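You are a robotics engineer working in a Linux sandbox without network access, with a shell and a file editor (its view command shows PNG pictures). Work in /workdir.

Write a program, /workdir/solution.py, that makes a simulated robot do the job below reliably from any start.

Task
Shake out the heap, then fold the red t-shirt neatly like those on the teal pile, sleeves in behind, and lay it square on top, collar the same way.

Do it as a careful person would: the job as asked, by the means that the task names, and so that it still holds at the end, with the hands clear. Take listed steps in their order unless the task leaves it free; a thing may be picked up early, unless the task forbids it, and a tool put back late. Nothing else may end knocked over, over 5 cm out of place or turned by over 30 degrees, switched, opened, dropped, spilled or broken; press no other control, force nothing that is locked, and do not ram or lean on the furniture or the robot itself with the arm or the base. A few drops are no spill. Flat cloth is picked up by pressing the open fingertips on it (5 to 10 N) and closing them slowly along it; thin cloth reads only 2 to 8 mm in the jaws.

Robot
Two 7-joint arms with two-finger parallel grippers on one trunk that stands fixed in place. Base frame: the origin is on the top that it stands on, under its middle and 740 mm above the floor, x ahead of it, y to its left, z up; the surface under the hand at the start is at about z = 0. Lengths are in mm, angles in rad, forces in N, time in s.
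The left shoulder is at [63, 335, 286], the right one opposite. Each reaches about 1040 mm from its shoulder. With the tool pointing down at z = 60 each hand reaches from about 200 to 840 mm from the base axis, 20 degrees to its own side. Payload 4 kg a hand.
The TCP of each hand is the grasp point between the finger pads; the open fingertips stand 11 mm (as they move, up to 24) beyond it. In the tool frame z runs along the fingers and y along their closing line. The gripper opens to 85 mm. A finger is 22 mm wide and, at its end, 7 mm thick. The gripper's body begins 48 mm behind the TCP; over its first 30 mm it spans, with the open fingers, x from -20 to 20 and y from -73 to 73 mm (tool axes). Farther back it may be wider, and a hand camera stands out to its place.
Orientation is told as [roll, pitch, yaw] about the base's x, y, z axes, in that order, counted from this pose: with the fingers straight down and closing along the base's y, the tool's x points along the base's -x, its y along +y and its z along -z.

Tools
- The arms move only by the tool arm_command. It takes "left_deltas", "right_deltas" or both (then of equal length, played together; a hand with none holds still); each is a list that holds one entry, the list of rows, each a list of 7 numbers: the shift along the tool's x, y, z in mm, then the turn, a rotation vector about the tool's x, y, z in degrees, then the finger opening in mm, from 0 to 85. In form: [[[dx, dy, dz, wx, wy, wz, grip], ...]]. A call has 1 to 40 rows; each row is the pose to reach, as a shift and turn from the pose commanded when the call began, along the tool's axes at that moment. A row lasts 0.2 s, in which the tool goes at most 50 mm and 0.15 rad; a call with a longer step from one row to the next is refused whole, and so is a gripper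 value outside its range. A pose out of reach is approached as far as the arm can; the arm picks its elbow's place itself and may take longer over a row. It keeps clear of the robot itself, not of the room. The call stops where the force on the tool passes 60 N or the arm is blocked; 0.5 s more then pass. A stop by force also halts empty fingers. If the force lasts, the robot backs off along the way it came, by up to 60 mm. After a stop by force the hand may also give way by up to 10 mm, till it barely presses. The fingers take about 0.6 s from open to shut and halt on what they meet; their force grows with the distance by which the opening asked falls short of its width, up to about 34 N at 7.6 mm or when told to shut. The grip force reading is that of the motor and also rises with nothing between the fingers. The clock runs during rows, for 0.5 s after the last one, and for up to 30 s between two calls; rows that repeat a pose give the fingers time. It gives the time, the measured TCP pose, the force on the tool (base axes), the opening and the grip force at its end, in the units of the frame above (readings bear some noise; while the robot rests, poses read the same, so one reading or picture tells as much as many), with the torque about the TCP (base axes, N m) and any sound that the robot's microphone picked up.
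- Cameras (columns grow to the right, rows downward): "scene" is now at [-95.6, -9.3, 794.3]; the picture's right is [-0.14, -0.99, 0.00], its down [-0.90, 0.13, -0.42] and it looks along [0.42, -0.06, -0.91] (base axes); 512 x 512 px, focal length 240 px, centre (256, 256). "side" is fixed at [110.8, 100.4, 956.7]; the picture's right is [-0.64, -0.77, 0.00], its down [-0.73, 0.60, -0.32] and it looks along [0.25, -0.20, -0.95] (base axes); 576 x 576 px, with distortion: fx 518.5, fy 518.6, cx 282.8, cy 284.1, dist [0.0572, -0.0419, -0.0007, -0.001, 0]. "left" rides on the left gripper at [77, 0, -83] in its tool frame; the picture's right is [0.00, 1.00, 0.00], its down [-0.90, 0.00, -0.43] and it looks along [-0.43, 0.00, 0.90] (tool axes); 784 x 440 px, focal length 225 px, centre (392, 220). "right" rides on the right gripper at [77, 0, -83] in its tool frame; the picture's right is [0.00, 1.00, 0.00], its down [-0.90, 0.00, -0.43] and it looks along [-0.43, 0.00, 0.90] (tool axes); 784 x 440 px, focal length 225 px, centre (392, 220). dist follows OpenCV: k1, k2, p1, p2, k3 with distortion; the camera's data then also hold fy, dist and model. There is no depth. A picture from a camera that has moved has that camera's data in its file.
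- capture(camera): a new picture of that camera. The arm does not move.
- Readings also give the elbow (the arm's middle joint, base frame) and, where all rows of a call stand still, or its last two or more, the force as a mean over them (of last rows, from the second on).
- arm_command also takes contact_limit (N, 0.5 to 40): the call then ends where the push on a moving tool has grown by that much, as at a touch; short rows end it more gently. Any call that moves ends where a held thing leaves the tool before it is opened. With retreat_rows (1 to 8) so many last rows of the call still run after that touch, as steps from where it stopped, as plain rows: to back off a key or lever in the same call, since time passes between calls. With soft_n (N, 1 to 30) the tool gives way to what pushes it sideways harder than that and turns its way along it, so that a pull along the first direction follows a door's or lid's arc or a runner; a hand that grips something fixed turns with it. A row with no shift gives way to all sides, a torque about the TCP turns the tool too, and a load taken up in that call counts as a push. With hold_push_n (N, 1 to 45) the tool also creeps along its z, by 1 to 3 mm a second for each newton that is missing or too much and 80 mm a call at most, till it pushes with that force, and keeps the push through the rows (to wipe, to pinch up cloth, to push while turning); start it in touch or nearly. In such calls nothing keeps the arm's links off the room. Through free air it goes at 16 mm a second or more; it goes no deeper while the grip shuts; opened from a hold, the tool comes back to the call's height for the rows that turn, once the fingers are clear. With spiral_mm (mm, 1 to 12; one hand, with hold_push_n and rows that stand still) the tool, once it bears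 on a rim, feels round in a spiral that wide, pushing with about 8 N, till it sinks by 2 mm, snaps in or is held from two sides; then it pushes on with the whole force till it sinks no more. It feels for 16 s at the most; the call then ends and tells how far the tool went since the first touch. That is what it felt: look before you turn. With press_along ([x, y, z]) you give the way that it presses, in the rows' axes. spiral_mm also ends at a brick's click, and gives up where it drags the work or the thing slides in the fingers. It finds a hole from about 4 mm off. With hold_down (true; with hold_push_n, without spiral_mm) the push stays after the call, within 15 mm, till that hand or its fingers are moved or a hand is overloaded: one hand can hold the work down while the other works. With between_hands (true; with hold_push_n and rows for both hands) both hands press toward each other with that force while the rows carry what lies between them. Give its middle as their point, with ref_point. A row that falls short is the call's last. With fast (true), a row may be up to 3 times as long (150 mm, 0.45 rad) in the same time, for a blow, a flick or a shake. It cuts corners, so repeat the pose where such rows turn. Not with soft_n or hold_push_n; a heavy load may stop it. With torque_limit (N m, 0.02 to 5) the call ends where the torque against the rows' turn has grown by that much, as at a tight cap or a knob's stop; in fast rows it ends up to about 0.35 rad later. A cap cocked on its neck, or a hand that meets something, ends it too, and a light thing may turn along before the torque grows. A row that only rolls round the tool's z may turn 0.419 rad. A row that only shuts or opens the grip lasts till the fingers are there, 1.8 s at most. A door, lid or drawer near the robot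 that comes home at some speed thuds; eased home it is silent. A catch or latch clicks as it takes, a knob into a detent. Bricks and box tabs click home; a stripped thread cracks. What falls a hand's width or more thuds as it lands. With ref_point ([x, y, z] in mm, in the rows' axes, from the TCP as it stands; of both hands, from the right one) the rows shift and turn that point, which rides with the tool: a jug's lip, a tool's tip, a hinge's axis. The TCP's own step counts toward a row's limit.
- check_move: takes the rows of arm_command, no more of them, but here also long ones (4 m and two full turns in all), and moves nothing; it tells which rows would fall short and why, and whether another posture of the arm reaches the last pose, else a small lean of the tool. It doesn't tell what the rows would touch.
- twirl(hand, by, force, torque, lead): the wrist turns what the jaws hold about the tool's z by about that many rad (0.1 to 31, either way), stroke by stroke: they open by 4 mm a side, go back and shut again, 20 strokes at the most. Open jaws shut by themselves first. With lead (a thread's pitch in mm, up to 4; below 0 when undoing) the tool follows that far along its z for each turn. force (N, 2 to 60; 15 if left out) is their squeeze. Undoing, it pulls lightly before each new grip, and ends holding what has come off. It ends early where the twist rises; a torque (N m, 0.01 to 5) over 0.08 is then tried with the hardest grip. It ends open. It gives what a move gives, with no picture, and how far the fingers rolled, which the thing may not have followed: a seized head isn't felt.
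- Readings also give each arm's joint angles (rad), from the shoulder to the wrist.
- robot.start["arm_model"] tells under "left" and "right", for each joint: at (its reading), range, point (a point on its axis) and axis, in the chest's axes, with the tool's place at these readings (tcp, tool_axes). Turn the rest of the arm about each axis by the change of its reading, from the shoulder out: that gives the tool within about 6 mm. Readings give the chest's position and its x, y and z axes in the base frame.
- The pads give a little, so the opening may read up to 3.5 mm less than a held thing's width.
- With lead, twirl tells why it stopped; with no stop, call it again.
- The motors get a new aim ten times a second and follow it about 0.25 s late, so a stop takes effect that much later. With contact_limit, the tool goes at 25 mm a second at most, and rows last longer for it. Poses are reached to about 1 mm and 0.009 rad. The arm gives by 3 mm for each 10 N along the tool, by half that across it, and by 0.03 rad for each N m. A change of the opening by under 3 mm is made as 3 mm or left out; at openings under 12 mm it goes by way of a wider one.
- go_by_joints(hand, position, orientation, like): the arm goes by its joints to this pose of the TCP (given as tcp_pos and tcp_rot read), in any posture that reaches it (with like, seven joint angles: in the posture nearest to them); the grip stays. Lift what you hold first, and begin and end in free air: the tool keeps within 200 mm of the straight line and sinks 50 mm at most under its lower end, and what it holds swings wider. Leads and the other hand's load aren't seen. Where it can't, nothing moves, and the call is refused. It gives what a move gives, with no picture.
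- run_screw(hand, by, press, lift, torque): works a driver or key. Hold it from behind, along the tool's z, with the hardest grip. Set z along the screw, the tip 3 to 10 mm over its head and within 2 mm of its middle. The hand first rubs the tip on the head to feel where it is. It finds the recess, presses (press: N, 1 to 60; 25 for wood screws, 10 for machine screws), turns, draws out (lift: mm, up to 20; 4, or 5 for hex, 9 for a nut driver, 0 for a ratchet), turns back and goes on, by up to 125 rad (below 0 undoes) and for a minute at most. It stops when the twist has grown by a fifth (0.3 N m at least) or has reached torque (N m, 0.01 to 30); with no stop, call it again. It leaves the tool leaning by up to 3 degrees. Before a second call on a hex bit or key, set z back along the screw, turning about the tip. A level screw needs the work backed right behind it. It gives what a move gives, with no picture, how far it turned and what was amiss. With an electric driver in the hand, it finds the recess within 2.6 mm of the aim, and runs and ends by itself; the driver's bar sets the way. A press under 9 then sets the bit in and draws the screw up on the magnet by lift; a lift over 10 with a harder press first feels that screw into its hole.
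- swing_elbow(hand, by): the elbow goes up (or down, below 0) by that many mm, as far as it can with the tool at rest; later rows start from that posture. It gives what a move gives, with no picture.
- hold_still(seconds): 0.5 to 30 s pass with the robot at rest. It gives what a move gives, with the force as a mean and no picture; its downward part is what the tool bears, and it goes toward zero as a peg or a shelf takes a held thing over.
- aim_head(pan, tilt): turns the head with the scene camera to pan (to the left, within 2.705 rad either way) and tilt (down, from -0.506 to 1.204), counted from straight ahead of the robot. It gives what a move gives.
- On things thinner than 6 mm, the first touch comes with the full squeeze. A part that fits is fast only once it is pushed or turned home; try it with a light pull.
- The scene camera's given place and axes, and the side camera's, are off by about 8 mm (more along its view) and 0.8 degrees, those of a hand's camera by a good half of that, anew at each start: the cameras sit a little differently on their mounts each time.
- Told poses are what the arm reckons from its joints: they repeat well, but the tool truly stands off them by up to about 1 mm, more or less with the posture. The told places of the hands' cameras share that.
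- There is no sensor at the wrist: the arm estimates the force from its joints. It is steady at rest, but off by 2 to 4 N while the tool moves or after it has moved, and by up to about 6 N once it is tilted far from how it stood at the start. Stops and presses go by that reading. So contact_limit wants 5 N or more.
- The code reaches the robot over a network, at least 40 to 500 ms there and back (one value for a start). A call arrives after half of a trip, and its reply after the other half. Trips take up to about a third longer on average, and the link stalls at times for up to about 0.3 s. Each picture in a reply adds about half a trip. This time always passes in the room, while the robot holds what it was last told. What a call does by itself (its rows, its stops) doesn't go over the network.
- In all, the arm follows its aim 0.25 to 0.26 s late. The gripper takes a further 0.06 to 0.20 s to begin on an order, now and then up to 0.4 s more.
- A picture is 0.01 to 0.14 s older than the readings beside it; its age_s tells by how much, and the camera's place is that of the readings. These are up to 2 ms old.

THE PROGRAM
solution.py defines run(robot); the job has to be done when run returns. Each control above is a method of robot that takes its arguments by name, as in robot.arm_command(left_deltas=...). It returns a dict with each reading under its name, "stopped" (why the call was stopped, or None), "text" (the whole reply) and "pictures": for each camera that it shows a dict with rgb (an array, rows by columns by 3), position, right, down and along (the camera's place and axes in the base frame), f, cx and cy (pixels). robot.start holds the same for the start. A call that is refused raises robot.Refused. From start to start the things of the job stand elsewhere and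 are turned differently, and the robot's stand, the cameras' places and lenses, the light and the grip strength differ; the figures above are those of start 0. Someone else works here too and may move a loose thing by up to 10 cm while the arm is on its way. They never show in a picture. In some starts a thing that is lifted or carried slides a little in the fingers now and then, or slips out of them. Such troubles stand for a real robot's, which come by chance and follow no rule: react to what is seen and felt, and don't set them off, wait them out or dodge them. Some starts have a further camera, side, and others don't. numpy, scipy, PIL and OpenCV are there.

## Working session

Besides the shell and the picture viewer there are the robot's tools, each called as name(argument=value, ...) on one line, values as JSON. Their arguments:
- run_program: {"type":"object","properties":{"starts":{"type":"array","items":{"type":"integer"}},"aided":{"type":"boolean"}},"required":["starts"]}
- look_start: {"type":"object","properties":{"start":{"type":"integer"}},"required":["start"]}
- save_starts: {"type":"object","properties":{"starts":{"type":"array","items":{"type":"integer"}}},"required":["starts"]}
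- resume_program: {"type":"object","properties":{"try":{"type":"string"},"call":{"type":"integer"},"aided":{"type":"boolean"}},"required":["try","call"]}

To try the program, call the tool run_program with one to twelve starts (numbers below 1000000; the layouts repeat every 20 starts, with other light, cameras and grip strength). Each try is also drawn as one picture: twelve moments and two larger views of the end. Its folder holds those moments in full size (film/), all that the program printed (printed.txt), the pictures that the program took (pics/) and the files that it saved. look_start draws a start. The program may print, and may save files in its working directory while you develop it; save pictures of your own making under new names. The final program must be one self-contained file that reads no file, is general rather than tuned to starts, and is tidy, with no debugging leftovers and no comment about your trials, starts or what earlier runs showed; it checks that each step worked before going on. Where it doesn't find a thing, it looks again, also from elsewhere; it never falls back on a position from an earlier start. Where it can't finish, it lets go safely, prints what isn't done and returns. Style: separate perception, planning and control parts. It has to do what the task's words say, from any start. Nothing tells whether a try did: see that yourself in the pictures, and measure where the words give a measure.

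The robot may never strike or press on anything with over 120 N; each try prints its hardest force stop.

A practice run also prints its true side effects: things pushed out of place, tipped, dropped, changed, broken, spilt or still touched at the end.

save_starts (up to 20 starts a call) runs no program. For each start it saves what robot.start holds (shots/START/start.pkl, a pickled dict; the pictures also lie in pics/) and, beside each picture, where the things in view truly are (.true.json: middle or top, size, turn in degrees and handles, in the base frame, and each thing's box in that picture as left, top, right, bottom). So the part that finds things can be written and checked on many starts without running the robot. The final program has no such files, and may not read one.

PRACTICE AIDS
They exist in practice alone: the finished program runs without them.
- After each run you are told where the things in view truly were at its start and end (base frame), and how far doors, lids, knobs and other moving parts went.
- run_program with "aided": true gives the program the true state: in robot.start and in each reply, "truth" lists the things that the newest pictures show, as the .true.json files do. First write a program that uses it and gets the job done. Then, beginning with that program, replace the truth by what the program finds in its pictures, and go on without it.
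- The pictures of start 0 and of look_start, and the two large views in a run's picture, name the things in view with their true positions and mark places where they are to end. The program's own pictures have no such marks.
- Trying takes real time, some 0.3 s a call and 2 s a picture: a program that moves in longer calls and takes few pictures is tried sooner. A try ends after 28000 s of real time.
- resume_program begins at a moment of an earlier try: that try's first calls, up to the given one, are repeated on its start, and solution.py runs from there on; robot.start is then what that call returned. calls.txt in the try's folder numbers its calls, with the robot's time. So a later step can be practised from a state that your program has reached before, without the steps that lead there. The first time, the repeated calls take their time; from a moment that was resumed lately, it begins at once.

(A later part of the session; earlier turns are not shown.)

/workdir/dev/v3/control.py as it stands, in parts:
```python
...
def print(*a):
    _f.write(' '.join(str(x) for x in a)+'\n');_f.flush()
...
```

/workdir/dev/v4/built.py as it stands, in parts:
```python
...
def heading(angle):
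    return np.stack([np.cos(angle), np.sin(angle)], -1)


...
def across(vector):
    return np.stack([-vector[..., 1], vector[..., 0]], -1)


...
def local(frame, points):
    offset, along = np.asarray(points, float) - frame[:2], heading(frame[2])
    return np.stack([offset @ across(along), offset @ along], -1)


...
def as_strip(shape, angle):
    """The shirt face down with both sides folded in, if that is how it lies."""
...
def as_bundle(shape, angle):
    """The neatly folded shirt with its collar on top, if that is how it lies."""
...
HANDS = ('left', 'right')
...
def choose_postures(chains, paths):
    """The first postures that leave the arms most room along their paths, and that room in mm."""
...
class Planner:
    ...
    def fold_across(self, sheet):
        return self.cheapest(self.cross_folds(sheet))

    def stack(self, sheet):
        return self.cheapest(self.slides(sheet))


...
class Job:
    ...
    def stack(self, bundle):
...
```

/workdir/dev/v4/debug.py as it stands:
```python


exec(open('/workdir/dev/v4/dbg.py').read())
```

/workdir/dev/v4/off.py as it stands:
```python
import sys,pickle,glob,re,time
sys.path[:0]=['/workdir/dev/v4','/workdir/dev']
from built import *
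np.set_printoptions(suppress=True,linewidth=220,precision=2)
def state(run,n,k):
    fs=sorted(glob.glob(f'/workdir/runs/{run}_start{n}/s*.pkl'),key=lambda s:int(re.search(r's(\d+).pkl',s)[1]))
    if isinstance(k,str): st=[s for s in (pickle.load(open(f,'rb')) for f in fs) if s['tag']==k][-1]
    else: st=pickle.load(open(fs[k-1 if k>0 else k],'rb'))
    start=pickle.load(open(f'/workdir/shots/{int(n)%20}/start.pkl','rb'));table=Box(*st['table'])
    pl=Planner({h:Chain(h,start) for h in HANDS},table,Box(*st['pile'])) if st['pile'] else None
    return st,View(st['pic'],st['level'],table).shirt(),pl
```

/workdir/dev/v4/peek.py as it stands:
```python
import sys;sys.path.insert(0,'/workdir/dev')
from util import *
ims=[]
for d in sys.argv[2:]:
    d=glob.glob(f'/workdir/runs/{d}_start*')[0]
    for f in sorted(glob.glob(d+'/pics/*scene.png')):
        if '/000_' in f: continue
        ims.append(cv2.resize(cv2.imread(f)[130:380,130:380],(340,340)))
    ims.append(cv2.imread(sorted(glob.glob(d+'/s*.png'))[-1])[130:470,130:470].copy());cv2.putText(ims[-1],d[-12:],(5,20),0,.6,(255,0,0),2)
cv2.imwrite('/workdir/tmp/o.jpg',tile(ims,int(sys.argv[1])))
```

resume_program(try="023_start0", call=108, aided=true)

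```text
start 0: the program ran to its end; ended at 364 s after 19 calls; force stops 0; side effects: none; picture: runs/030_start0/film.png
truly, at the start (base frame, mm): small red t-shirt middle [196.0, -40.0, 33.0], its own corners (two of the hem, then the upper outer ends) [[121.0, -44.0, 2.0], [182.0, -39.0, 2.0], [236.0, -142.0, 1.0], [141.0, 30.0, 1.0]], the middle of its top edge [279.0, -53.0, 9.0], 19% lying open
truly, at the end (base frame, mm): small red t-shirt middle [344.0, 457.0, 53.0], its own corners (two of the hem, then the upper outer ends) [[284.0, 401.0, 51.0], [257.0, 479.0, 51.0], [308.0, 426.0, 65.0], [305.0, 396.0, 52.0]], the middle of its top edge [238.0, 438.0, 43.0], 29% lying open; folded teal t-shirt middle [339.0, 467.0, 31.0], turned 102.0 degrees; folded teal t-shirt middle [342.0, 450.0, 10.0], turned 100.0 degrees
```

resume_program(try="023_start0", call=108, aided=true)

```text
start 0: the program ran to its end; ended at 363 s after 18 calls; force stops 0; side effects: none; picture: runs/031_start0/film.png
truly, at the start (base frame, mm): small red t-shirt middle [196.0, -40.0, 33.0], its own corners (two of the hem, then the upper outer ends) [[121.0, -44.0, 2.0], [182.0, -39.0, 2.0], [236.0, -142.0, 1.0], [141.0, 30.0, 1.0]], the middle of its top edge [279.0, -53.0, 9.0], 19% lying open
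truly, at the end (base frame, mm): small red t-shirt middle [339.0, 463.0, 54.0], its own corners (two of the hem, then the upper outer ends) [[277.0, 415.0, 51.0], [258.0, 492.0, 50.0], [308.0, 432.0, 67.0], [296.0, 409.0, 53.0]], the middle of its top edge [236.0, 443.0, 50.0], 28% lying open; folded teal t-shirt middle [342.0, 458.0, 31.0], turned 103.0 degrees; folded teal t-shirt middle [343.0, 448.0, 10.0], turned 101.0 degrees
```

```bash
cd /workdir; rm -f tmp/o.jpg; python3 dev/v4/peek.py 6 030 031; for r in 030 031; do sed -n '/GESTURE stack/,$p' runs/${r}_start0/log.txt | grep -E 'pinch|PEEK|CHECK|MISAL|CRASH|TROUBLE' | sed 's/"neck.*//' | cut -c1-170; done
```

```text
  #5 arm/pinch cpu 0.0 real 9 clk 331.5  l [393, 54, 36] F[-2, -1, 2] w44.7 r [274, 23, 34] F[0, 1, 0] w45.3
  #6 arm/pinch cpu 0.0 real 21 clk 333.7  l [394, 54, 31] F[-2, 0, 6] w3.3 r [276, 22, 30] F[0, 1, 7] w4.8
  #7 arm/pinch cpu 0.0 real 12 clk 334.9  l [394, 54, 36] F[-2, 1, 1] w3.3 r [275, 21, 34] F[1, 2, 3] w4.5
   PEEK 2 {"own_corners": [[320.0, -27.0, 10.0], [305.0, 49.0, 13.0], [352.0, -9.0, 25.0], [338.0, -34.0, 11.0]], 
   PEEK 13 {"own_corners": [[284.0, 402.0, 51.0], [257.0, 482.0, 49.0], [308.0, 428.0, 64.0], [304.0, 396.0, 52.0]], 
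CHECK as_bundle 11111 L 227 w 191 188 188 over 4 em [ 12.9 149.8] sq 0.00 bot [ -29.  -29.    2.   -5. -180. -180.]
MISALIGN 10 Box(frame=array([333.9, 459.2,   0.2]), size=array([190.8, 227.2])) Box(frame=array([341.7, 458. ,   0.2]), size=array([180.2, 221.3]))
  #5 arm/pinch cpu 0.0 real 10 clk 331.7  l [395, 46, 37] F[-2, -1, 2] w56.1 r [276, 14, 33] F[0, 1, -1] w56.4
  #6 arm/pinch cpu 0.0 real 40 clk 334.6  l [396, 44, 32] F[-2, -1, 6] w5.1 r [278, 12, 30] F[1, 0, 8] w9.9
  #7 arm/pinch cpu 0.0 real 19 clk 335.8  l [395, 44, 36] F[-3, -1, 3] w5.1 r [278, 12, 33] F[2, 2, 2] w9.6
   PEEK 2 {"own_corners": [[321.0, -17.0, 9.0], [311.0, 47.0, 35.0], [354.0, -3.0, 26.0], [339.0, -25.0, 11.0]], 
   PEEK 13 {"own_corners": [[276.0, 416.0, 52.0], [259.0, 492.0, 46.0], [308.0, 435.0, 67.0], [296.0, 411.0, 54.0]], 
CHECK as_bundle 11111 L 224 w 189 186 186 over 3 em [ 10.1 145.7] sq -0.00 bot [  -9.   -9.   -1.   -4. -121. -121.]
MISALIGN 15 Box(frame=array([332.5, 463.8,   0.2]), size=array([187.7, 223.8])) Box(frame=array([341.7, 458. ,   0.2]), size=array([180.2, 221.3]))
```

View /workdir/tmp/o.jpg

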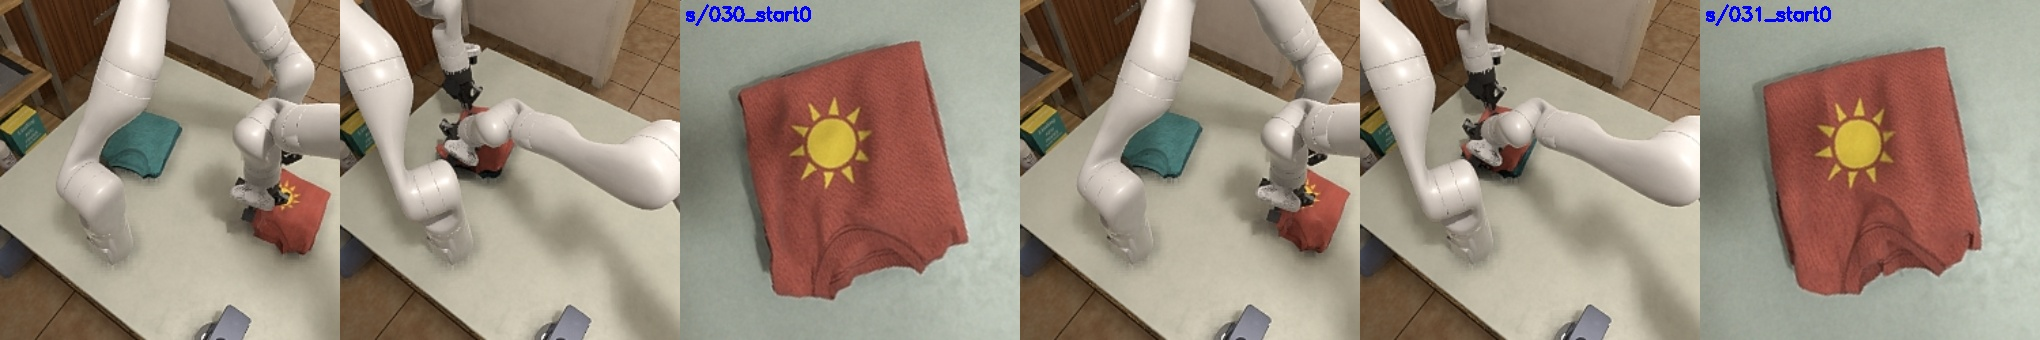

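```bash
cd /workdir/dev/v4; python3 - <<'E'
from off import *
for n in (0,3,4,7,10,17,1,13,2,8,11):
    st,sh,pl=state('023',n,'second side');S=as_strip(sh,st['angle']);p=pl.fold_across(S)
    log=open(f'/workdir/runs/023_start{n}/log.txt').read().split('GESTURE cross fold')[1];l=[l for l in log.split('\n') if 'arm/pinch' in l][2];w=dict(zip(HANDS,re.findall(r' w([\d.]+)',l)))
    print(n,'L %.0f'%S.length,*['| %s %s d %.0f lean(along,aside) %s w %s'%(h[0],q[1,:2].round(),local(S.frame,q[1,:2])[1],np.array([q[1,4:]@heading(S.angle),q[1,4:]@across(heading(S.angle))]),w[h]) for h,q in p.motion.paths.items()])
st,sh,pl=state('023',8,'cross fold');p=pl.stack(as_bundle(sh,st['angle']));print(choose_postures(pl.chains,p.motion.paths))
print(choose_postures(pl.chains,{h:q[:2] for h,q in p.motion.paths.items()}))
E
sed -n '/GESTURE stack/,$p' /workdir/runs/023_start8/log.txt | head -14 | cut -c1-170; grep -B3 -A3 STOPPED /workdir/runs/023_start9/log.txt | cut -c1-250
```

```text
0 L 424 | r [650. -49.] d 35 lean(along,aside) [ 0.04 -0.2 ] w 3.6 | l [613.  93.] d 37 lean(along,aside) [0. 0.] w 6.3
3 L 430 | r [ 654. -127.] d 32 lean(along,aside) [0. 0.] w 4.0 | l [658.  15.] d 28 lean(along,aside) [0. 0.] w 5.2
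4 L 432 | r [665.  24.] d 31 lean(along,aside) [-0.03 -0.14] w 2.0 | l [665. 170.] d 32 lean(along,aside) [0.02 0.1 ] w 3.6
7 L 432 | r [662. -22.] d 33 lean(along,aside) [-0.01 -0.4 ] w 3.2 | l [670. 115.] d 29 lean(along,aside) [0. 0.] w 4.4
10 L 443 | r [ 403. -258.] d 38 lean(along,aside) [ 0.03 -0.22] w 4.0 | l [ 526. -195.] d 32 lean(along,aside) [-0.02  0.1 ] w 3.2
17 L 444 | r [671. -28.] d 33 lean(along,aside) [ 0.   -0.22] w 2.0 | l [677. 116.] d 30 lean(along,aside) [0. 0.] w 2.3
1 L 438 | l [182.  85.] d 31 lean(along,aside) [0. 0.] w 4.5 | r [221. -52.] d 31 lean(along,aside) [0.   0.14] w 4.5
13 L 430 | l [186.  87.] d 35 lean(along,aside) [0. 0.] w 4.5 | r [234. -65.] d 44 lean(along,aside) [0.01 0.14] w 4.8
2 L 427 | l [170.  63.] d 30 lean(along,aside) [-0.09 -0.04] w 0.0 | r [174. -75.] d 36 lean(along,aside) [0. 0.] w 4.1
8 L 427 | l [199.  99.] d 28 lean(along,aside) [-0.05  0.09] w 3.6 | r [204. -38.] d 35 lean(along,aside) [-0.05  0.13] w 4.4
11 L 433 | l [166.  55.] d 24 lean(along,aside) [-0.09 -0.04] w 0.0 | r [176. -81.] d 35 lean(along,aside) [0. 0.] w 4.4
({'left': array([ 0.62,  0.71, -0.3 ,  1.41,  0.22,  1.06, -0.94]), 'right': array([ 0.4 ,  1.07,  0.  ,  0.67, -0.17,  1.72, -0.42])}, np.float64(10.921592712402344))
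({'left': array([ 0.79,  0.68,  0.  ,  1.42,  0.  ,  1.04, -0.77]), 'right': array([ 0.32,  1.09, -0.3 ,  0.66,  0.07,  1.71, -0.52])}, np.float64(41.37232208251953))
GESTURE stack #159 rl cost 158 motion 125 grips [[567.0, -52.0], [437.0, -52.0]] to [ 456. -312.] -115
  #160 go_/go_by_joints cpu 0.4 real 5 clk 476.4  l [437, -53, 144] F[1, 0, 0] w84.8 r [397, -316, 284] F[2, -2, 0] w85.3
   REFUSED go_by_joints it found no way there; nothing moved
   REFUSED go_by_joints it found no way there; nothing moved
  #163 go_/go_by_joints cpu 0.0 real 2 clk 478.3  l [438, -52, 144] F[1, 0, 0] w84.8 r [470, -470, 234] F[1, 0, 1] w85.3
   REFUSED go_by_joints it found no way there; nothing moved
  #165 go_/go_by_joints cpu 0.0 real 4 clk 481.9  l [470, 470, 234] F[-1, -1, 0] w84.8 r [470, -470, 234] F[1, 0, 1] w85.3
  #166 go_/go_by_joints cpu 0.0 real 5 clk 485.4  l [437, -53, 144] F[0, 0, 1] w84.8 r [470, -470, 234] F[1, 0, 1] w85.3
   REFUSED go_by_joints it found no way there; nothing moved
  #168 go_/go_by_joints cpu 0.0 real 4 clk 489.0  l [470, 470, 234] F[0, -1, 1] w84.8 r [470, -470, 234] F[1, 0, 1] w85.3
  #169 go_/go_by_joints cpu 0.0 real 5 clk 492.3  l [470, 470, 234] F[0, -1, 0] w84.8 r [575, -53, 143] F[-1, -1, 1] w85.3
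   REFUSED go_by_joints it found no way there; nothing moved
  #171 go_/go_by_joints cpu 0.0 real 4 clk 495.6  l [470, 469, 234] F[0, -1, 0] w84.8 r [469, -470, 234] F[1, 0, -1] w85.3
  #172 go_/go_by_joints cpu 0.0 real 4 clk 499.0  l [470, 469, 234] F[0, -1, 0] w84.8 r [575, -53, 142] F[1, 0, 0] w85.3
  #121 arm/pinch cpu 0.0 real 8 clk 339.9  l [416, 152, 26] F[0, 0, 3] w35.6 r [195, 23, 28] F[1, 0, 0] w35.2
  #122 arm/pinch cpu 0.0 real 50 clk 345.7  l [416, 152, 26] F[-1, 0, 8] w4.0 r [196, 25, 26] F[2, 0, 6] w6.4
  #123 arm/pinch cpu 0.0 real 12 clk 346.8  l [416, 152, 30] F[-1, 0, 0] w4.0 r [195, 23, 29] F[1, 2, -1] w5.6
  #124 arm/perform cpu 0.0 real 37 clk 350.9 STOPPED stopped in row 17 (right hand): the held thing left the tool; the commanded pose is now the measured one l [522, -194, 427] F[-1, -1, 0] w3.6 r [281, -279, 430] F[1, 2, 0] w0.0
      ! stopped in row 17 (right hand): the held thing left the tool; the commanded pose is now the measured one
TROUBLE stopped in row 17 (right hand): the held thing left the tool; the commanded pose is now the measured one
  #125 arm/<lambda> cpu 0.0 real 19 clk 353.4  l [528, -200, 64] F[1, -1, 0] w3.6 r [281, -279, 430] F[1, 2, 0] w0.0
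```

```bash
cd /workdir/dev/v4; wc -l *.py; cat build.py; cat opts.py | head -80; cat dbg.py
```

```text
    86 a_geometry.py
   265 b_perception.py
     6 build.py
  1185 built.py
   259 c_arms.py
   282 d_gestures.py
    83 dbg.py
     3 debug.py
   141 e_control.py
    18 ends.py
   152 f_task.py
    71 mock.py
    11 off.py
    39 opts.py
    10 peek.py
    11 t_cross.py
  2622 total
import sys,glob,os
d='/workdir/dev/v4/'
src=''.join(open(f).read() for f in sorted(glob.glob(d+'[a-g]_*.py'))).rstrip('\n')+'\n'
open(d+'built.py','w').write(src)
if len(sys.argv)>1:
    open('/workdir/solution.py','w').write(src+(open(d+'debug.py').read() if sys.argv[1]=='debug' else ''))
def pop():
    import fcntl
    with open('/workdir/tmp/queue.txt','r+') as f:
        fcntl.flock(f,fcntl.LOCK_EX);L=f.read().strip().split('\n');f.seek(0);f.truncate();f.write('\n'.join(L[1:]))
    log('VARIANT',L[0]);return eval('dict(%s)'%L[0])
def hang(pl,sheet,lead=.3,clear=20,drag=10,end_lean=.3,inset=10,levels=(66,28),over=7):
    for side in SIDES:
        points=np.array([(side*(sheet.edge(side,level-12,level+12).max()-inset),level) for level in (levels[0],sheet.length-levels[1])])
        grips=place(sheet.frame,points);goals=place(pl.pile.frame,points-[side*over,sheet.length/2])
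        out=side*across(heading(sheet.angle));trail=-side*across(heading(pl.pile.frame[2]))
        T=carry(grips,goals,wrap(pl.pile.frame[2]-sheet.angle),trail,165+clear-20,[sheet.angle]*2,-out*lead,drag,end_lean)
        T[:,3:,2]+=PILE_HEIGHT
        yield Gesture('stack',T,pl.pile.frame[:2],pl.pile.frame[2],45.,14.)
def via(pl,sheet,frames,inset=10,levels=(66,28),over=7,low=70,lam=0,op=45.):
    for side in SIDES:
        points=np.array([(side*(sheet.edge(side,level-12,level+12).max()-inset),level) for level in (levels[0],sheet.length-levels[1])])
        grips,middle=place(sheet.frame,points),points.mean(0)
        start=shifted(sheet.frame,middle,side*PI/2);end=shifted(pl.pile.frame,middle-[side*over,sheet.length/2],side*PI/2);end[2]=start[2]+wrap(end[2]-start[2])
        if local(end,start[:2])[1]>0 or abs(end[2]-start[2])>2 or local(start,end[:2])[1]<0: continue
        F=[(start,0),(start,42)]+[(shifted(end,(a,-b),t),z) for a,b,t,z in frames]+[(shifted(end,(0,-b)),z) for b,z in SLIDE_PROFILE[::-1] if b<frames[-1][1]]
        yield Gesture('stack',np.array([[stance(place(f,g),z,f[2]-side*PI/2,-heading(f[2])*(.1 if z>50 else lam)) for f,z in F] for g in local(start,grips)]),pl.pile.frame[:2],pl.pile.frame[2],op,16.)
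def main(robot):
    global SLIDE_PROFILE
    P=pop();job,st=resume(robot,P.get('run','023_start0'),P.get('s',8));pl=job.planner;b=as_bundle(job.shirt,st['angle'])
    robot.aim_head(pan=.6,tilt=1.)
    if 'profile' in P: SLIDE_PROFILE=np.array(P['profile'],float)
    plan=pl.cheapest(hang(pl,b,**P['hang'])) if 'hang' in P else pl.cheapest(via(pl,b,**P['via'])) if 'via' in P else pl.stack(b)
    log(np.hstack(list(plan.motion.paths.values())).round(2))
    if 'peek' in P:
        follow=job.arms.follow
        def f(paths,*a,**k):
            n=len(next(iter(paths.values())))
            if n<4: return follow(paths,*a,**k)
            cuts=[0]+[c for c in P['peek'] if c<n]+[n]
            for i,j in zip(cuts,cuts[1:]):
                follow({h:p[i:j] for h,p in paths.items()},P.get('step',45));robot.capture(camera='scene');log('   PEEK',j,json.dumps({k:D.t.get(k) for k in('own_corners','neck','corners')}),D.top['centre'],D.top['yaw'])
        job.arms.follow=f
    job.attempt(plan)
    job.look_at_shirt(pl.pile.frame[:2],440.,57.);b=as_bundle(job.shirt,pl.pile.frame[2]);b and misalignment(b,pl.pile)
import sys,os,time,pickle,traceback,builtins,re,json
np.set_printoptions(suppress=True,linewidth=250,precision=1)
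_f=open('log.txt','w')
def log(*a): _f.write(' '.join(str(x) for x in a)+'\n');_f.flush()
class D: n=0;t={};piles=[];im=None;tag='start';cpu=time.process_time();robot=None
NO=int(re.search(r'start(\d+)',os.getcwd())[1])
class Spy:
    def __init__(s,r): s.r=r;s.Refused=r.Refused;s.start=r.start;s.truth(r.start)
    def truth(s,r):
        for t in r.get('truth',[]) or []:
            if 'neck' in t: D.t=t
            elif t['centre'][2]>25: D.top=t
    def __getattr__(s,name):
        def call(**k):
            t0=time.time();cpu=time.process_time()-D.cpu
            try: st=getattr(s.r,name)(**k)
            except s.Refused as e: log('   REFUSED',name,e);raise
            finally: D.cpu=time.process_time()
            s.truth(st)
            if name=='capture': log('  #%d capture cpu %.1f'%(s.r._n-1,cpu));return st
            log('  #%d %s/%s cpu %.1f real %.0f clk %.1f'%(s.r._n-1,name[:3],[f.name for f in traceback.extract_stack()[:-1] if f.name not in('send','follow','stay')][-1],cpu,time.time()-t0,st['clock']),st['stopped'] and 'STOPPED '+st['stopped'] or '',*['%s %s F%s w%s'%(h[0],[round(x) for x in st[h+'_tcp_pos']],[round(x) for x in st[h+'_wrist_force']],st[h+'_grip_width']) for h in HANDS])
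            for l in st['text'].split('\n'):
                if not l.startswith(('left_','right_','clock','chest','head')) and 'allow a turn' not in l: log('      !',l)
            return st
        return call
def _tinit(s,m): Exception.__init__(s,m);log('TROUBLE',m)
Trouble.__init__=_tinit
def all(x):
    x=tuple(x);f=sys._getframe(1)
    if f.f_code.co_name.startswith('as_'):
        S=f.f_locals['sheet'];sh=f.f_locals['shape']
        log('CHECK',f.f_code.co_name,''.join('01'[bool(v)] for v in x),'L %.0f w %.0f %.0f %.0f over %.0f'%(S.length,S.width(45,120),S.width(150,-30),S.width(-80,-25),S.overhang()),'em',None if sh.emblem is None else local(S.frame,sh.emblem),'sq %.2f'%(sh.squared(S.angle)-S.angle),'bot',np.array([S.bottom(a)-S.length for a in(-125,-100,-70,70,100,125)]).round())
    return builtins.all(x)
_look=Job.look_for
def look_for(s,thing,centre,height,level,*a,**k):
    photo=s.arms.photograph
    def keep(*a,**k): D.pic=photo(*a,**k);return D.pic
    s.arms.photograph=keep
    try: shape,view=_look(s,thing,centre,height,level,*a,**k)
    finally: del s.arms.photograph
    D.c=c=shape.centre;t=D.t
    g=np.stack(np.meshgrid(np.arange(c[0]+300,c[0]-300,-1.)[:600],np.arange(c[1]+300,c[1]-300,-1.)[:600],[level],indexing='ij'),-1)[:,:,0]
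    if thing is View.shirt:
        D.n+=1;D.im=cv2.remap(D.pic['rgb'],(project(D.pic,g)-.5).astype(np.float32),None,cv2.INTER_CUBIC)[:,:,::-1].copy()
        cv2.putText(D.im,'%s z%d o%.2f'%(D.tag,t.get('top_z',0),t.get('lies_open',0)),(5,590),0,1.1,(255,0,0),2);cv2.imwrite('s%d.png'%D.n,D.im)
        col=shape.collar()
        log('LOOK s%d #%d'%(D.n,s.robot.r._n-1),D.tag,'c',c.round(),'area %.2f em %.2f cut %d collar %s hem %d'%(shape.area/SHIRT_AREA,shape.emblem_share,shape.cut_off,None if col is None else int(norm(place(col,(0,27))-t.get('neck',[0,0])[:2])),shape.hem() is not None),'open',t.get('lies_open'),'z',t.get('top_z'))
        log('   truth',json.dumps({k:t.get(k) for k in('own_corners','neck','corners')}))
        pickle.dump(dict(pic=D.pic,level=level,table=s.table and tuple(s.table),pile=s.planner and tuple(s.planner.pile),truth=t,tag=D.tag,centre=c,angle=getattr(D,'angle',0),call=s.robot.r._n-1),open('s%d.pkl'%D.n,'wb'))
    else: log('PILE',as_pile(shape),getattr(D,'top',None))
    return shape,view
Job.look_for=look_for
_perform=Arms.perform
def perform(s,plan):
    g=plan.gesture;D.tag=g.name;D.angle=g.angle
    log('GESTURE',g.name,'#%d'%(s.robot.r._n-1),''.join(h[0] for h in plan.motion.paths),'cost %.0f motion %.0f'%(plan.cost,plan.motion.cost),'grips',g.tracks[:,0,:2].round().tolist(),'to',g.centre.round(),round(np.degrees(wrap(g.angle))))
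    if D.im is not None:
        px=lambda P:np.stack([D.c[1]+300-P[...,1],D.c[0]+300-P[...,0]],-1).astype(np.int32)
        for tr in g.tracks:
            cv2.circle(D.im,px(tr[0]).tolist(),6,(255,0,0),-1)
            if g.name in('stack','second side','cross fold'): cv2.polylines(D.im,[px(tr)],False,(255,0,0),1)
        cv2.imwrite('s%d.png'%D.n,D.im)
    try: _perform(s,plan)
    except Trouble: D.tag+='!';raise
Arms.perform=perform
_mis=misalignment
def misalignment(b,p): m=_mis(b,p);log('MISALIGN %.0f'%m,b.box(),p);return m
_run=run
def resume(robot,folder,n):
    st=pickle.load(open(f'/workdir/runs/{folder}/s{n}.pkl','rb'))
    robot.start={**pickle.load(open('/workdir/shots/%d/start.pkl'%(NO%20),'rb')),**robot.start}
    job=Job(robot);job.table=Box(*st['table']);job.planner=Planner(job.arms.chains,job.table,Box(*st['pile']))
    D.tag=st['tag'];D.angle=st['angle'];D.pic=st['pic'];D.t=st['truth']
    job.arms.photograph=lambda *a,**k:st['pic']
    job.look_at_shirt(st['centre'],510.,st['level'])
    return job,st
def run(robot):
    robot=Spy(robot)
    try: main(robot)
    except Exception: log('CRASH',traceback.format_exc())
    log('END')
main=_run
exec(open('/workdir/dev/v4/opts.py').read())
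```

```bash
cd /workdir/dev/v4; cat a_geometry.py; cat b_perception.py
```

```text
"""Shakes out a red t-shirt, folds it and lays it on the pile of teal ones.

The shirt is drawn out, shaken and spread face up. One side is folded behind while it is turned over, then the
other side, then the collar half over the hem half. The bundle is slid onto the pile by one long edge. Every step
is checked in a picture; a step that failed is repeated, and a fold that is not neat is shaken out again.

Lengths are in mm and angles in rad, in the robot's base frame.
A frame (x, y, angle) has its origin at the collar and points toward the hem; a point in it is (across, along).
A stance (x, y, z, yaw, lean x, lean y) places the fingertips; the jaws close at right angles to the yaw.
"""
import itertools
from collections import namedtuple

import cv2
import numpy as np
from scipy.ndimage import gaussian_filter1d, map_coordinates
from scipy.spatial.transform import Rotation

PI = np.pi
SHIRT_LENGTH, SHIRT_WIDTH, SHIRT_AREA = 435., 315., 147e3
FOLDED_WIDTH, FOLDED_LENGTH, PILE_HEIGHT = 184., 218., 42.
SIDES = np.array([1., -1.])


class Trouble(Exception):
    """A step did not go as planned."""


# ======================================================================================================================
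# Geometry
# ======================================================================================================================

def wrap(angle):
    return (angle + PI) % (2 * PI) - PI


def heading(angle):
    return np.stack([np.cos(angle), np.sin(angle)], -1)


def azimuth(vector):
    return np.arctan2(vector[..., 1], vector[..., 0])


def norm(vector):
    return np.linalg.norm(vector, axis=-1)


def unit(vector):
    return vector / np.maximum(norm(vector), 1e-9)[..., None]


def across(vector):
    return np.stack([-vector[..., 1], vector[..., 0]], -1)


def place(frame, points):
    frame, points = np.asarray(frame, float), np.asarray(points, float)
    along = heading(frame[..., 2])
    return frame[..., :2] + points[..., :1] * across(along) + points[..., 1:] * along


def local(frame, points):
    offset, along = np.asarray(points, float) - frame[:2], heading(frame[2])
    return np.stack([offset @ across(along), offset @ along], -1)


def shifted(frame, point, turn=0.):
    return np.r_[place(frame, point), frame[2] + turn]


def even_steps(line, step):
    covered = np.r_[0, np.cumsum(norm(np.diff(line, axis=0)))]
    marks = np.arange(0, covered[-1], step)
    return np.stack([np.interp(marks, covered, column) for column in line.T], 1)


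class Box(namedtuple('Box', 'frame size')):
    """A rectangle with its frame at its middle."""

    def distance(self, points):
        """How far the points lie outside it; negative within."""
        beyond = np.abs(local(self.frame, points)) - self.size / 2
        return norm(np.maximum(beyond, 0)) + np.minimum(beyond.max(-1), 0)


# ======================================================================================================================
# Perception
# ======================================================================================================================

CELL, FAR, LEFT = 2., 900., 760.
GRID = np.stack(np.meshgrid(np.arange(FAR, -60, -CELL), np.arange(LEFT, -LEFT, -CELL), indexing='ij'), -1)
BEFORE_ROBOT = norm(GRID - [330, 0]) < 300
NECKLINE = np.array([(90, 26), (63, 14), (53, 0), (30, 10), (0, 14), (-30, 10), (-53, 0), (-63, 14), (-90, 26)], float)
EMBLEM_AREA = 3500.


def project(picture, points):
    offset = points - np.asarray(picture['position'])
    scale = picture['f'] / np.maximum(offset @ np.asarray(picture['along']), 1e-3)
    return np.stack([offset @ np.asarray(picture['right']) * scale + picture['cx'],
                     offset @ np.asarray(picture['down']) * scale + picture['cy']], -1)


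def sample(image, points):
    return map_coordinates(image, [(FAR - points[..., 0]) / CELL, (LEFT - points[..., 1]) / CELL], order=1, mode='nearest')


def disc(radius):
    size = 2 * int(round(radius / CELL)) + 1
    return cv2.getStructuringElement(cv2.MORPH_ELLIPSE, (size, size))


class View:
    """A picture laid out on a level plane, its cells sorted by their colour against that of the table."""

    def __init__(self, picture, height, table=None):
        pixels = project(picture, np.dstack([GRID, np.full(GRID.shape[:2], height)])).astype(np.float32) - .5
        rows, columns = picture['rgb'].shape[:2]
        seen = (pixels > 1).all(-1) & (pixels < [columns - 2, rows - 2]).all(-1)
        rgb = cv2.remap(picture['rgb'], np.clip(pixels, -9, 9999), None, cv2.INTER_CUBIC)
        rgb = cv2.GaussianBlur(rgb.astype(np.float32), (0, 0), .7) + 4
        beyond = np.zeros(seen.shape) if table is None else table.distance(GRID)
        pale = rgb[seen & (BEFORE_ROBOT if table is None else beyond < -20) & (rgb.max(-1) < 1.45 * rgb.min(-1))]
        if len(pale) < 500:
            raise Trouble('the table is not in the picture')
        red, green, blue = (rgb / np.median(pale[pale.sum(1) >= np.median(pale.sum(1))], 0)).transpose(2, 0, 1)
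        near = seen & (beyond < 30)
        self.yellow = near & (green > 1.6 * blue) & (red > 1.7 * blue) & (green > .6)
        self.red = near & (red > 1.55 * green) & (red > 1.5 * blue) & (green < 1.3 * blue)
        self.teal = near & (green > 1.35 * red) & (blue > 1.35 * red)
        tint = np.maximum(np.abs(np.log(red / green)), np.abs(np.log(blue / green)))
        self.bare = seen & (tint < .1) & (green > .55)
        self.floor = seen & (tint > .16) & ~(self.red | self.yellow | self.teal)
        self.hidden = ~seen | near & (tint < .2) & (green < .25)

    def shirt(self):
        return find_shape(self.red | self.yellow, self)

    def pile(self):
        return find_shape(self.teal, self)


class Shape:
    """A patch of cloth as it is seen from above."""

    def __init__(self, contour, view):
        self.mask = cv2.drawContours(np.zeros(GRID.shape[:2], np.uint8), [contour], 0, 1, -1)
        self.points = GRID[self.mask > 0]
        self.area, self.centre = len(self.points) * CELL ** 2, self.points.mean(0)
        line = gaussian_filter1d(GRID[contour[:, 0, 1], contour[:, 0, 0]], 1., axis=0, mode='wrap')
        if (across(line) * np.roll(line, -1, 0)).sum() < 0:
            line = line[::-1]
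        self.outline = even_steps(np.vstack([line, line[:1]]), CELL)
        self.cut_off = (view.hidden & (cv2.dilate(self.mask, disc(8)) > self.mask)).sum() > 25
        emblem = GRID[view.yellow & (self.mask > 0)]
        self.emblem_share = len(emblem) * CELL ** 2 / EMBLEM_AREA
        self.emblem = emblem.mean(0) if self.emblem_share > .05 else None

    def ends(self):
        rim = self.outline[::3]
        return rim[list(np.unravel_index(norm(rim[:, None] - rim).argmax(), (len(rim),) * 2))]

    def step_inside(self, tip, inset):
        """A point just inside the outline, and the direction from the outline to it."""
        inward = unit(self.points[norm(self.points - tip) < 40].mean(0) - tip)
        return tip + inward * inset, azimuth(inward)

    def corners(self):
        """The outline's corners, sharp and outlying ones first."""
        kernel = disc(40).astype(np.float32)
        share = sample(cv2.filter2D(self.mask.astype(np.float32), -1, kernel / kernel.sum()), self.outline)
        reach = norm(self.outline - self.centre)
        found = []
        for tip in self.outline[np.argsort(2 * share - reach / reach.max())]:
            if all(norm(tip - other) > 50 for other in found):
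                found.append(tip)
        return np.array(found[:7])

    def squared(self, angle):
        """The direction of its straight edges that lies nearest to an angle."""
        edges = azimuth(np.roll(self.outline, 15, 0) - self.outline)
        angle += np.angle(np.exp(4j * (edges - angle)).sum()) / 4
        for spread in (.3, .2, .2):
            offsets = wrap(4 * (edges - angle)) / 4
            angle += np.average(offsets, weights=(np.abs(offsets) < spread) + 1e-9)
        return angle

    def match(self, line):
        """Lays a line, given in a frame, on the stretch of outline that fits it best: (misfit, frame)."""
        model = even_steps(gaussian_filter1d(even_steps(line, CELL), 1.5, axis=0, mode='nearest'), CELL) @ [1j, 1]
        outline = self.outline @ [1, 1j]
        stretches = outline[(np.arange(len(outline))[:, None] + np.arange(len(model))) % len(outline)]
        middles, centred = stretches.mean(1), model - model.mean()
        turns = np.exp(1j * np.angle(stretches @ np.conj(centred)))
        misfits = np.sqrt((np.abs(stretches - middles[:, None] - turns[:, None] * centred) ** 2).mean(1))
        best = misfits.argmin()
        origin = middles[best] - turns[best] * model.mean()
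        return misfits[best], np.array([origin.real, origin.imag, np.angle(turns[best])])

    def collar(self, tolerance=3.6):
        """The frame of the neckline, if the outline shows one."""
        fits = []
        for wider in np.arange(-8., 10., 2.):
            line = NECKLINE + np.clip(NECKLINE / 53, -1, 1) * [wider, 0]
            misfit, frame = self.match(line)
            fits.append((misfit + .04 * abs(wider), frame))
        misfit, frame = min(fits, key=lambda fit: fit[0])
        return frame if misfit < tolerance else None

    def hem(self, tolerance=9.):
        """A frame at the middle of the hem that points toward the collar, if the outline shows the hem and its corners."""
        fits = [self.match(np.array([(half, 130), (half, 0), (-half, 0), (-half, 130)])) for half in np.arange(135., 170., 3.)]
        misfit, frame = min(fits, key=lambda fit: fit[0])
        return frame if misfit < tolerance else None


def find_shape(mask, view):
    mask = cv2.morphologyEx(cv2.morphologyEx(mask.astype(np.uint8), cv2.MORPH_CLOSE, disc(2)), cv2.MORPH_OPEN, disc(2))
    contour = max(cv2.findContours(mask, cv2.RETR_EXTERNAL, cv2.CHAIN_APPROX_NONE)[0], key=cv2.contourArea, default=None)
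    return Shape(contour, view) if contour is not None and cv2.contourArea(contour) * CELL ** 2 > 6000 else None


class Sheet:
    """An outline with a frame, for measuring its edges."""

    def __init__(self, outline, frame):
        self.frame, self.angle, self.rim = np.array(frame, float), frame[2], local(frame, outline)
        self.length = np.median([self.bottom(a) for a in (-50, -25, 0, 25, 50)])
        self.centre = place(frame, (0, self.length / 2))

    def crossings(self, axis, level):
        off = np.abs(self.rim[:, axis] - level)
        return self.rim[off < off.min() + 2, 1 - axis]

    def top(self, a):
        return self.crossings(0, a).min()

    def bottom(self, a):
        return self.crossings(0, a).max()

    def edge(self, side, first, last):
        """How far one side's edge lies from the middle line, between two levels; levels below 0 count from the bottom."""
        levels = np.linspace(first % self.length, last % self.length, 21)
        return np.array([(side * self.crossings(1, level)).max() for level in levels])

    def side(self, side, first, last):
        return np.median(self.edge(side, first, last))

    def width(self, first, last):
        return self.side(1, first, last) + self.side(-1, first, last)

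    def middle(self, first, last):
        return (self.side(1, first, last) - self.side(-1, first, last)) / 2

    def wider_side(self):
        return np.sign(self.rim[:, 0].max() + self.rim[:, 0].min())

    def overhang(self):
        """The most by which anything sticks out beyond its straight sides and its bottom."""
        sides = [(side * self.rim[:, 0]).max() - self.side(side, 40, -20) for side in SIDES]
        return max(*sides, self.rim[:, 1].max() - self.length)

    def box(self):
        return Box(np.r_[self.centre, self.angle], np.array([self.width(40, -20), self.length]))


def oblong(shape, angle):
    """A shape with straight edges, its frame at the middle of the end from which the angle points away."""
    frame = np.r_[shape.centre, shape.squared(angle)]
    frame = shifted(frame, (0, local(frame, shape.outline)[:, 1].min() - 1))
    return Sheet(shape.outline, shifted(frame, (Sheet(shape.outline, frame).middle(-130, -20), 0)))


def find_table(scene, *close_views):
    """The rectangle that holds the most table top and the least floor; close views count for more."""
    weights = sum((1 if view is scene else 2) * (view.bare - 2. * view.floor)[::3, ::3] for view in (scene, *close_views))
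    points, weights = GRID[::3, ::3][weights != 0], np.clip(weights[weights != 0], -2, 1)
    edges, best = np.arange(-1200., 1201., 6.), (-np.inf, None)
    for angle in np.radians(np.arange(0, 90)):
        frame = np.array([300., 0, angle])
        spots, limits = local(frame, points), np.array([(-200., 200.)] * 2)
        for axis in (0, 1, 0, 1):
            low, high = limits[1 - axis]
            within = (spots[:, 1 - axis] > low) & (spots[:, 1 - axis] < high)
            total = np.r_[0, np.cumsum(np.histogram(spots[within, axis], edges, weights=weights[within])[0] - .5)]
            first, last = total[:200].argmin(), 200 + total[200:].argmax()
            limits[axis] = edges[[first, last]]
        if total[last] - total[first] > best[0]:
            best = total[last] - total[first], Box(shifted(frame, limits.mean(1)), np.ptp(limits, axis=1))
    return best[1]


def as_pile(shape):
    """The box of the top shirt on the pile, pointing away from its collar."""
    collar = shape.collar(4.5)
    if collar is None:
        return None
    box = oblong(shape, collar[2]).box()
    return box if np.abs(box.size - [FOLDED_WIDTH, FOLDED_LENGTH]).max() < 30 else None


def as_flat(shape, angle=None):
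    """The shirt spread out face up, if that is how it lies."""
    collar = shape.collar()
    if collar is None or shape.emblem_share < .6 or shape.area < .82 * SHIRT_AREA:
        return None
    sheet = Sheet(shape.outline, collar)
    for _ in range(3):
        sheet = Sheet(shape.outline, sheet.frame + [0, 0, sheet.middle(-80, -25) / (sheet.length - 50)])
    checks = (abs(sheet.length - SHIRT_LENGTH) < 23, abs(sheet.width(-80, -25) - SHIRT_WIDTH) < 18,
              max(abs(sheet.bottom(a) - sheet.length) for a in (-125, -100, 100, 125)) < 20,
              abs(shape.squared(sheet.angle) - sheet.angle) < .08, abs(local(sheet.frame, shape.emblem)[0]) < 16)
    return sheet if all(checks) else None


def as_half(shape, angle):
    """The shirt face down with one side folded in, if that is how it lies."""
    sheet = oblong(shape, angle)
    checks = (shape.emblem is None, abs(sheet.length - SHIRT_LENGTH) < 32,
              abs(sheet.width(-130, -20) - (SHIRT_WIDTH + FOLDED_WIDTH) / 2) < 20,
              np.ptp(sheet.edge(-sheet.wider_side(), 55, -35)) < 15)
    return sheet if all(checks) else None


def as_strip(shape, angle):
    """The shirt face down with both sides folded in, if that is how it lies."""
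    sheet = oblong(shape, angle)
    widths = np.array([sheet.width(*levels) for levels in ((45, 120), (150, -130), (-100, -20))])
    checks = (shape.emblem is None, abs(sheet.length - SHIRT_LENGTH) < 32, sheet.overhang() < 14,
              np.abs(widths - FOLDED_WIDTH).max() < 22)
    return sheet if all(checks) else None


def as_bundle(shape, angle):
    """The neatly folded shirt with its collar on top, if that is how it lies."""
    sheet = oblong(shape, angle)
    if shape.emblem_share < .6:
        return None
    aside, along = local(sheet.frame, shape.emblem)
    checks = (abs(aside) < 20, along > sheet.length / 2, sheet.overhang() < 13,
              abs(sheet.width(40, -20) - FOLDED_WIDTH) < 20, -12 < sheet.length - FOLDED_LENGTH < 24)
    return sheet if all(checks) else None


def misalignment(bundle, pile):
    """The most by which an edge of the bundle stands off the same edge of the pile."""
    box, corners = bundle.box(), np.array(list(itertools.product((-.5, .5), repeat=2)))
    return np.abs(local(pile.frame, place(box.frame, corners * box.size)) - corners * pile.size).max()
```

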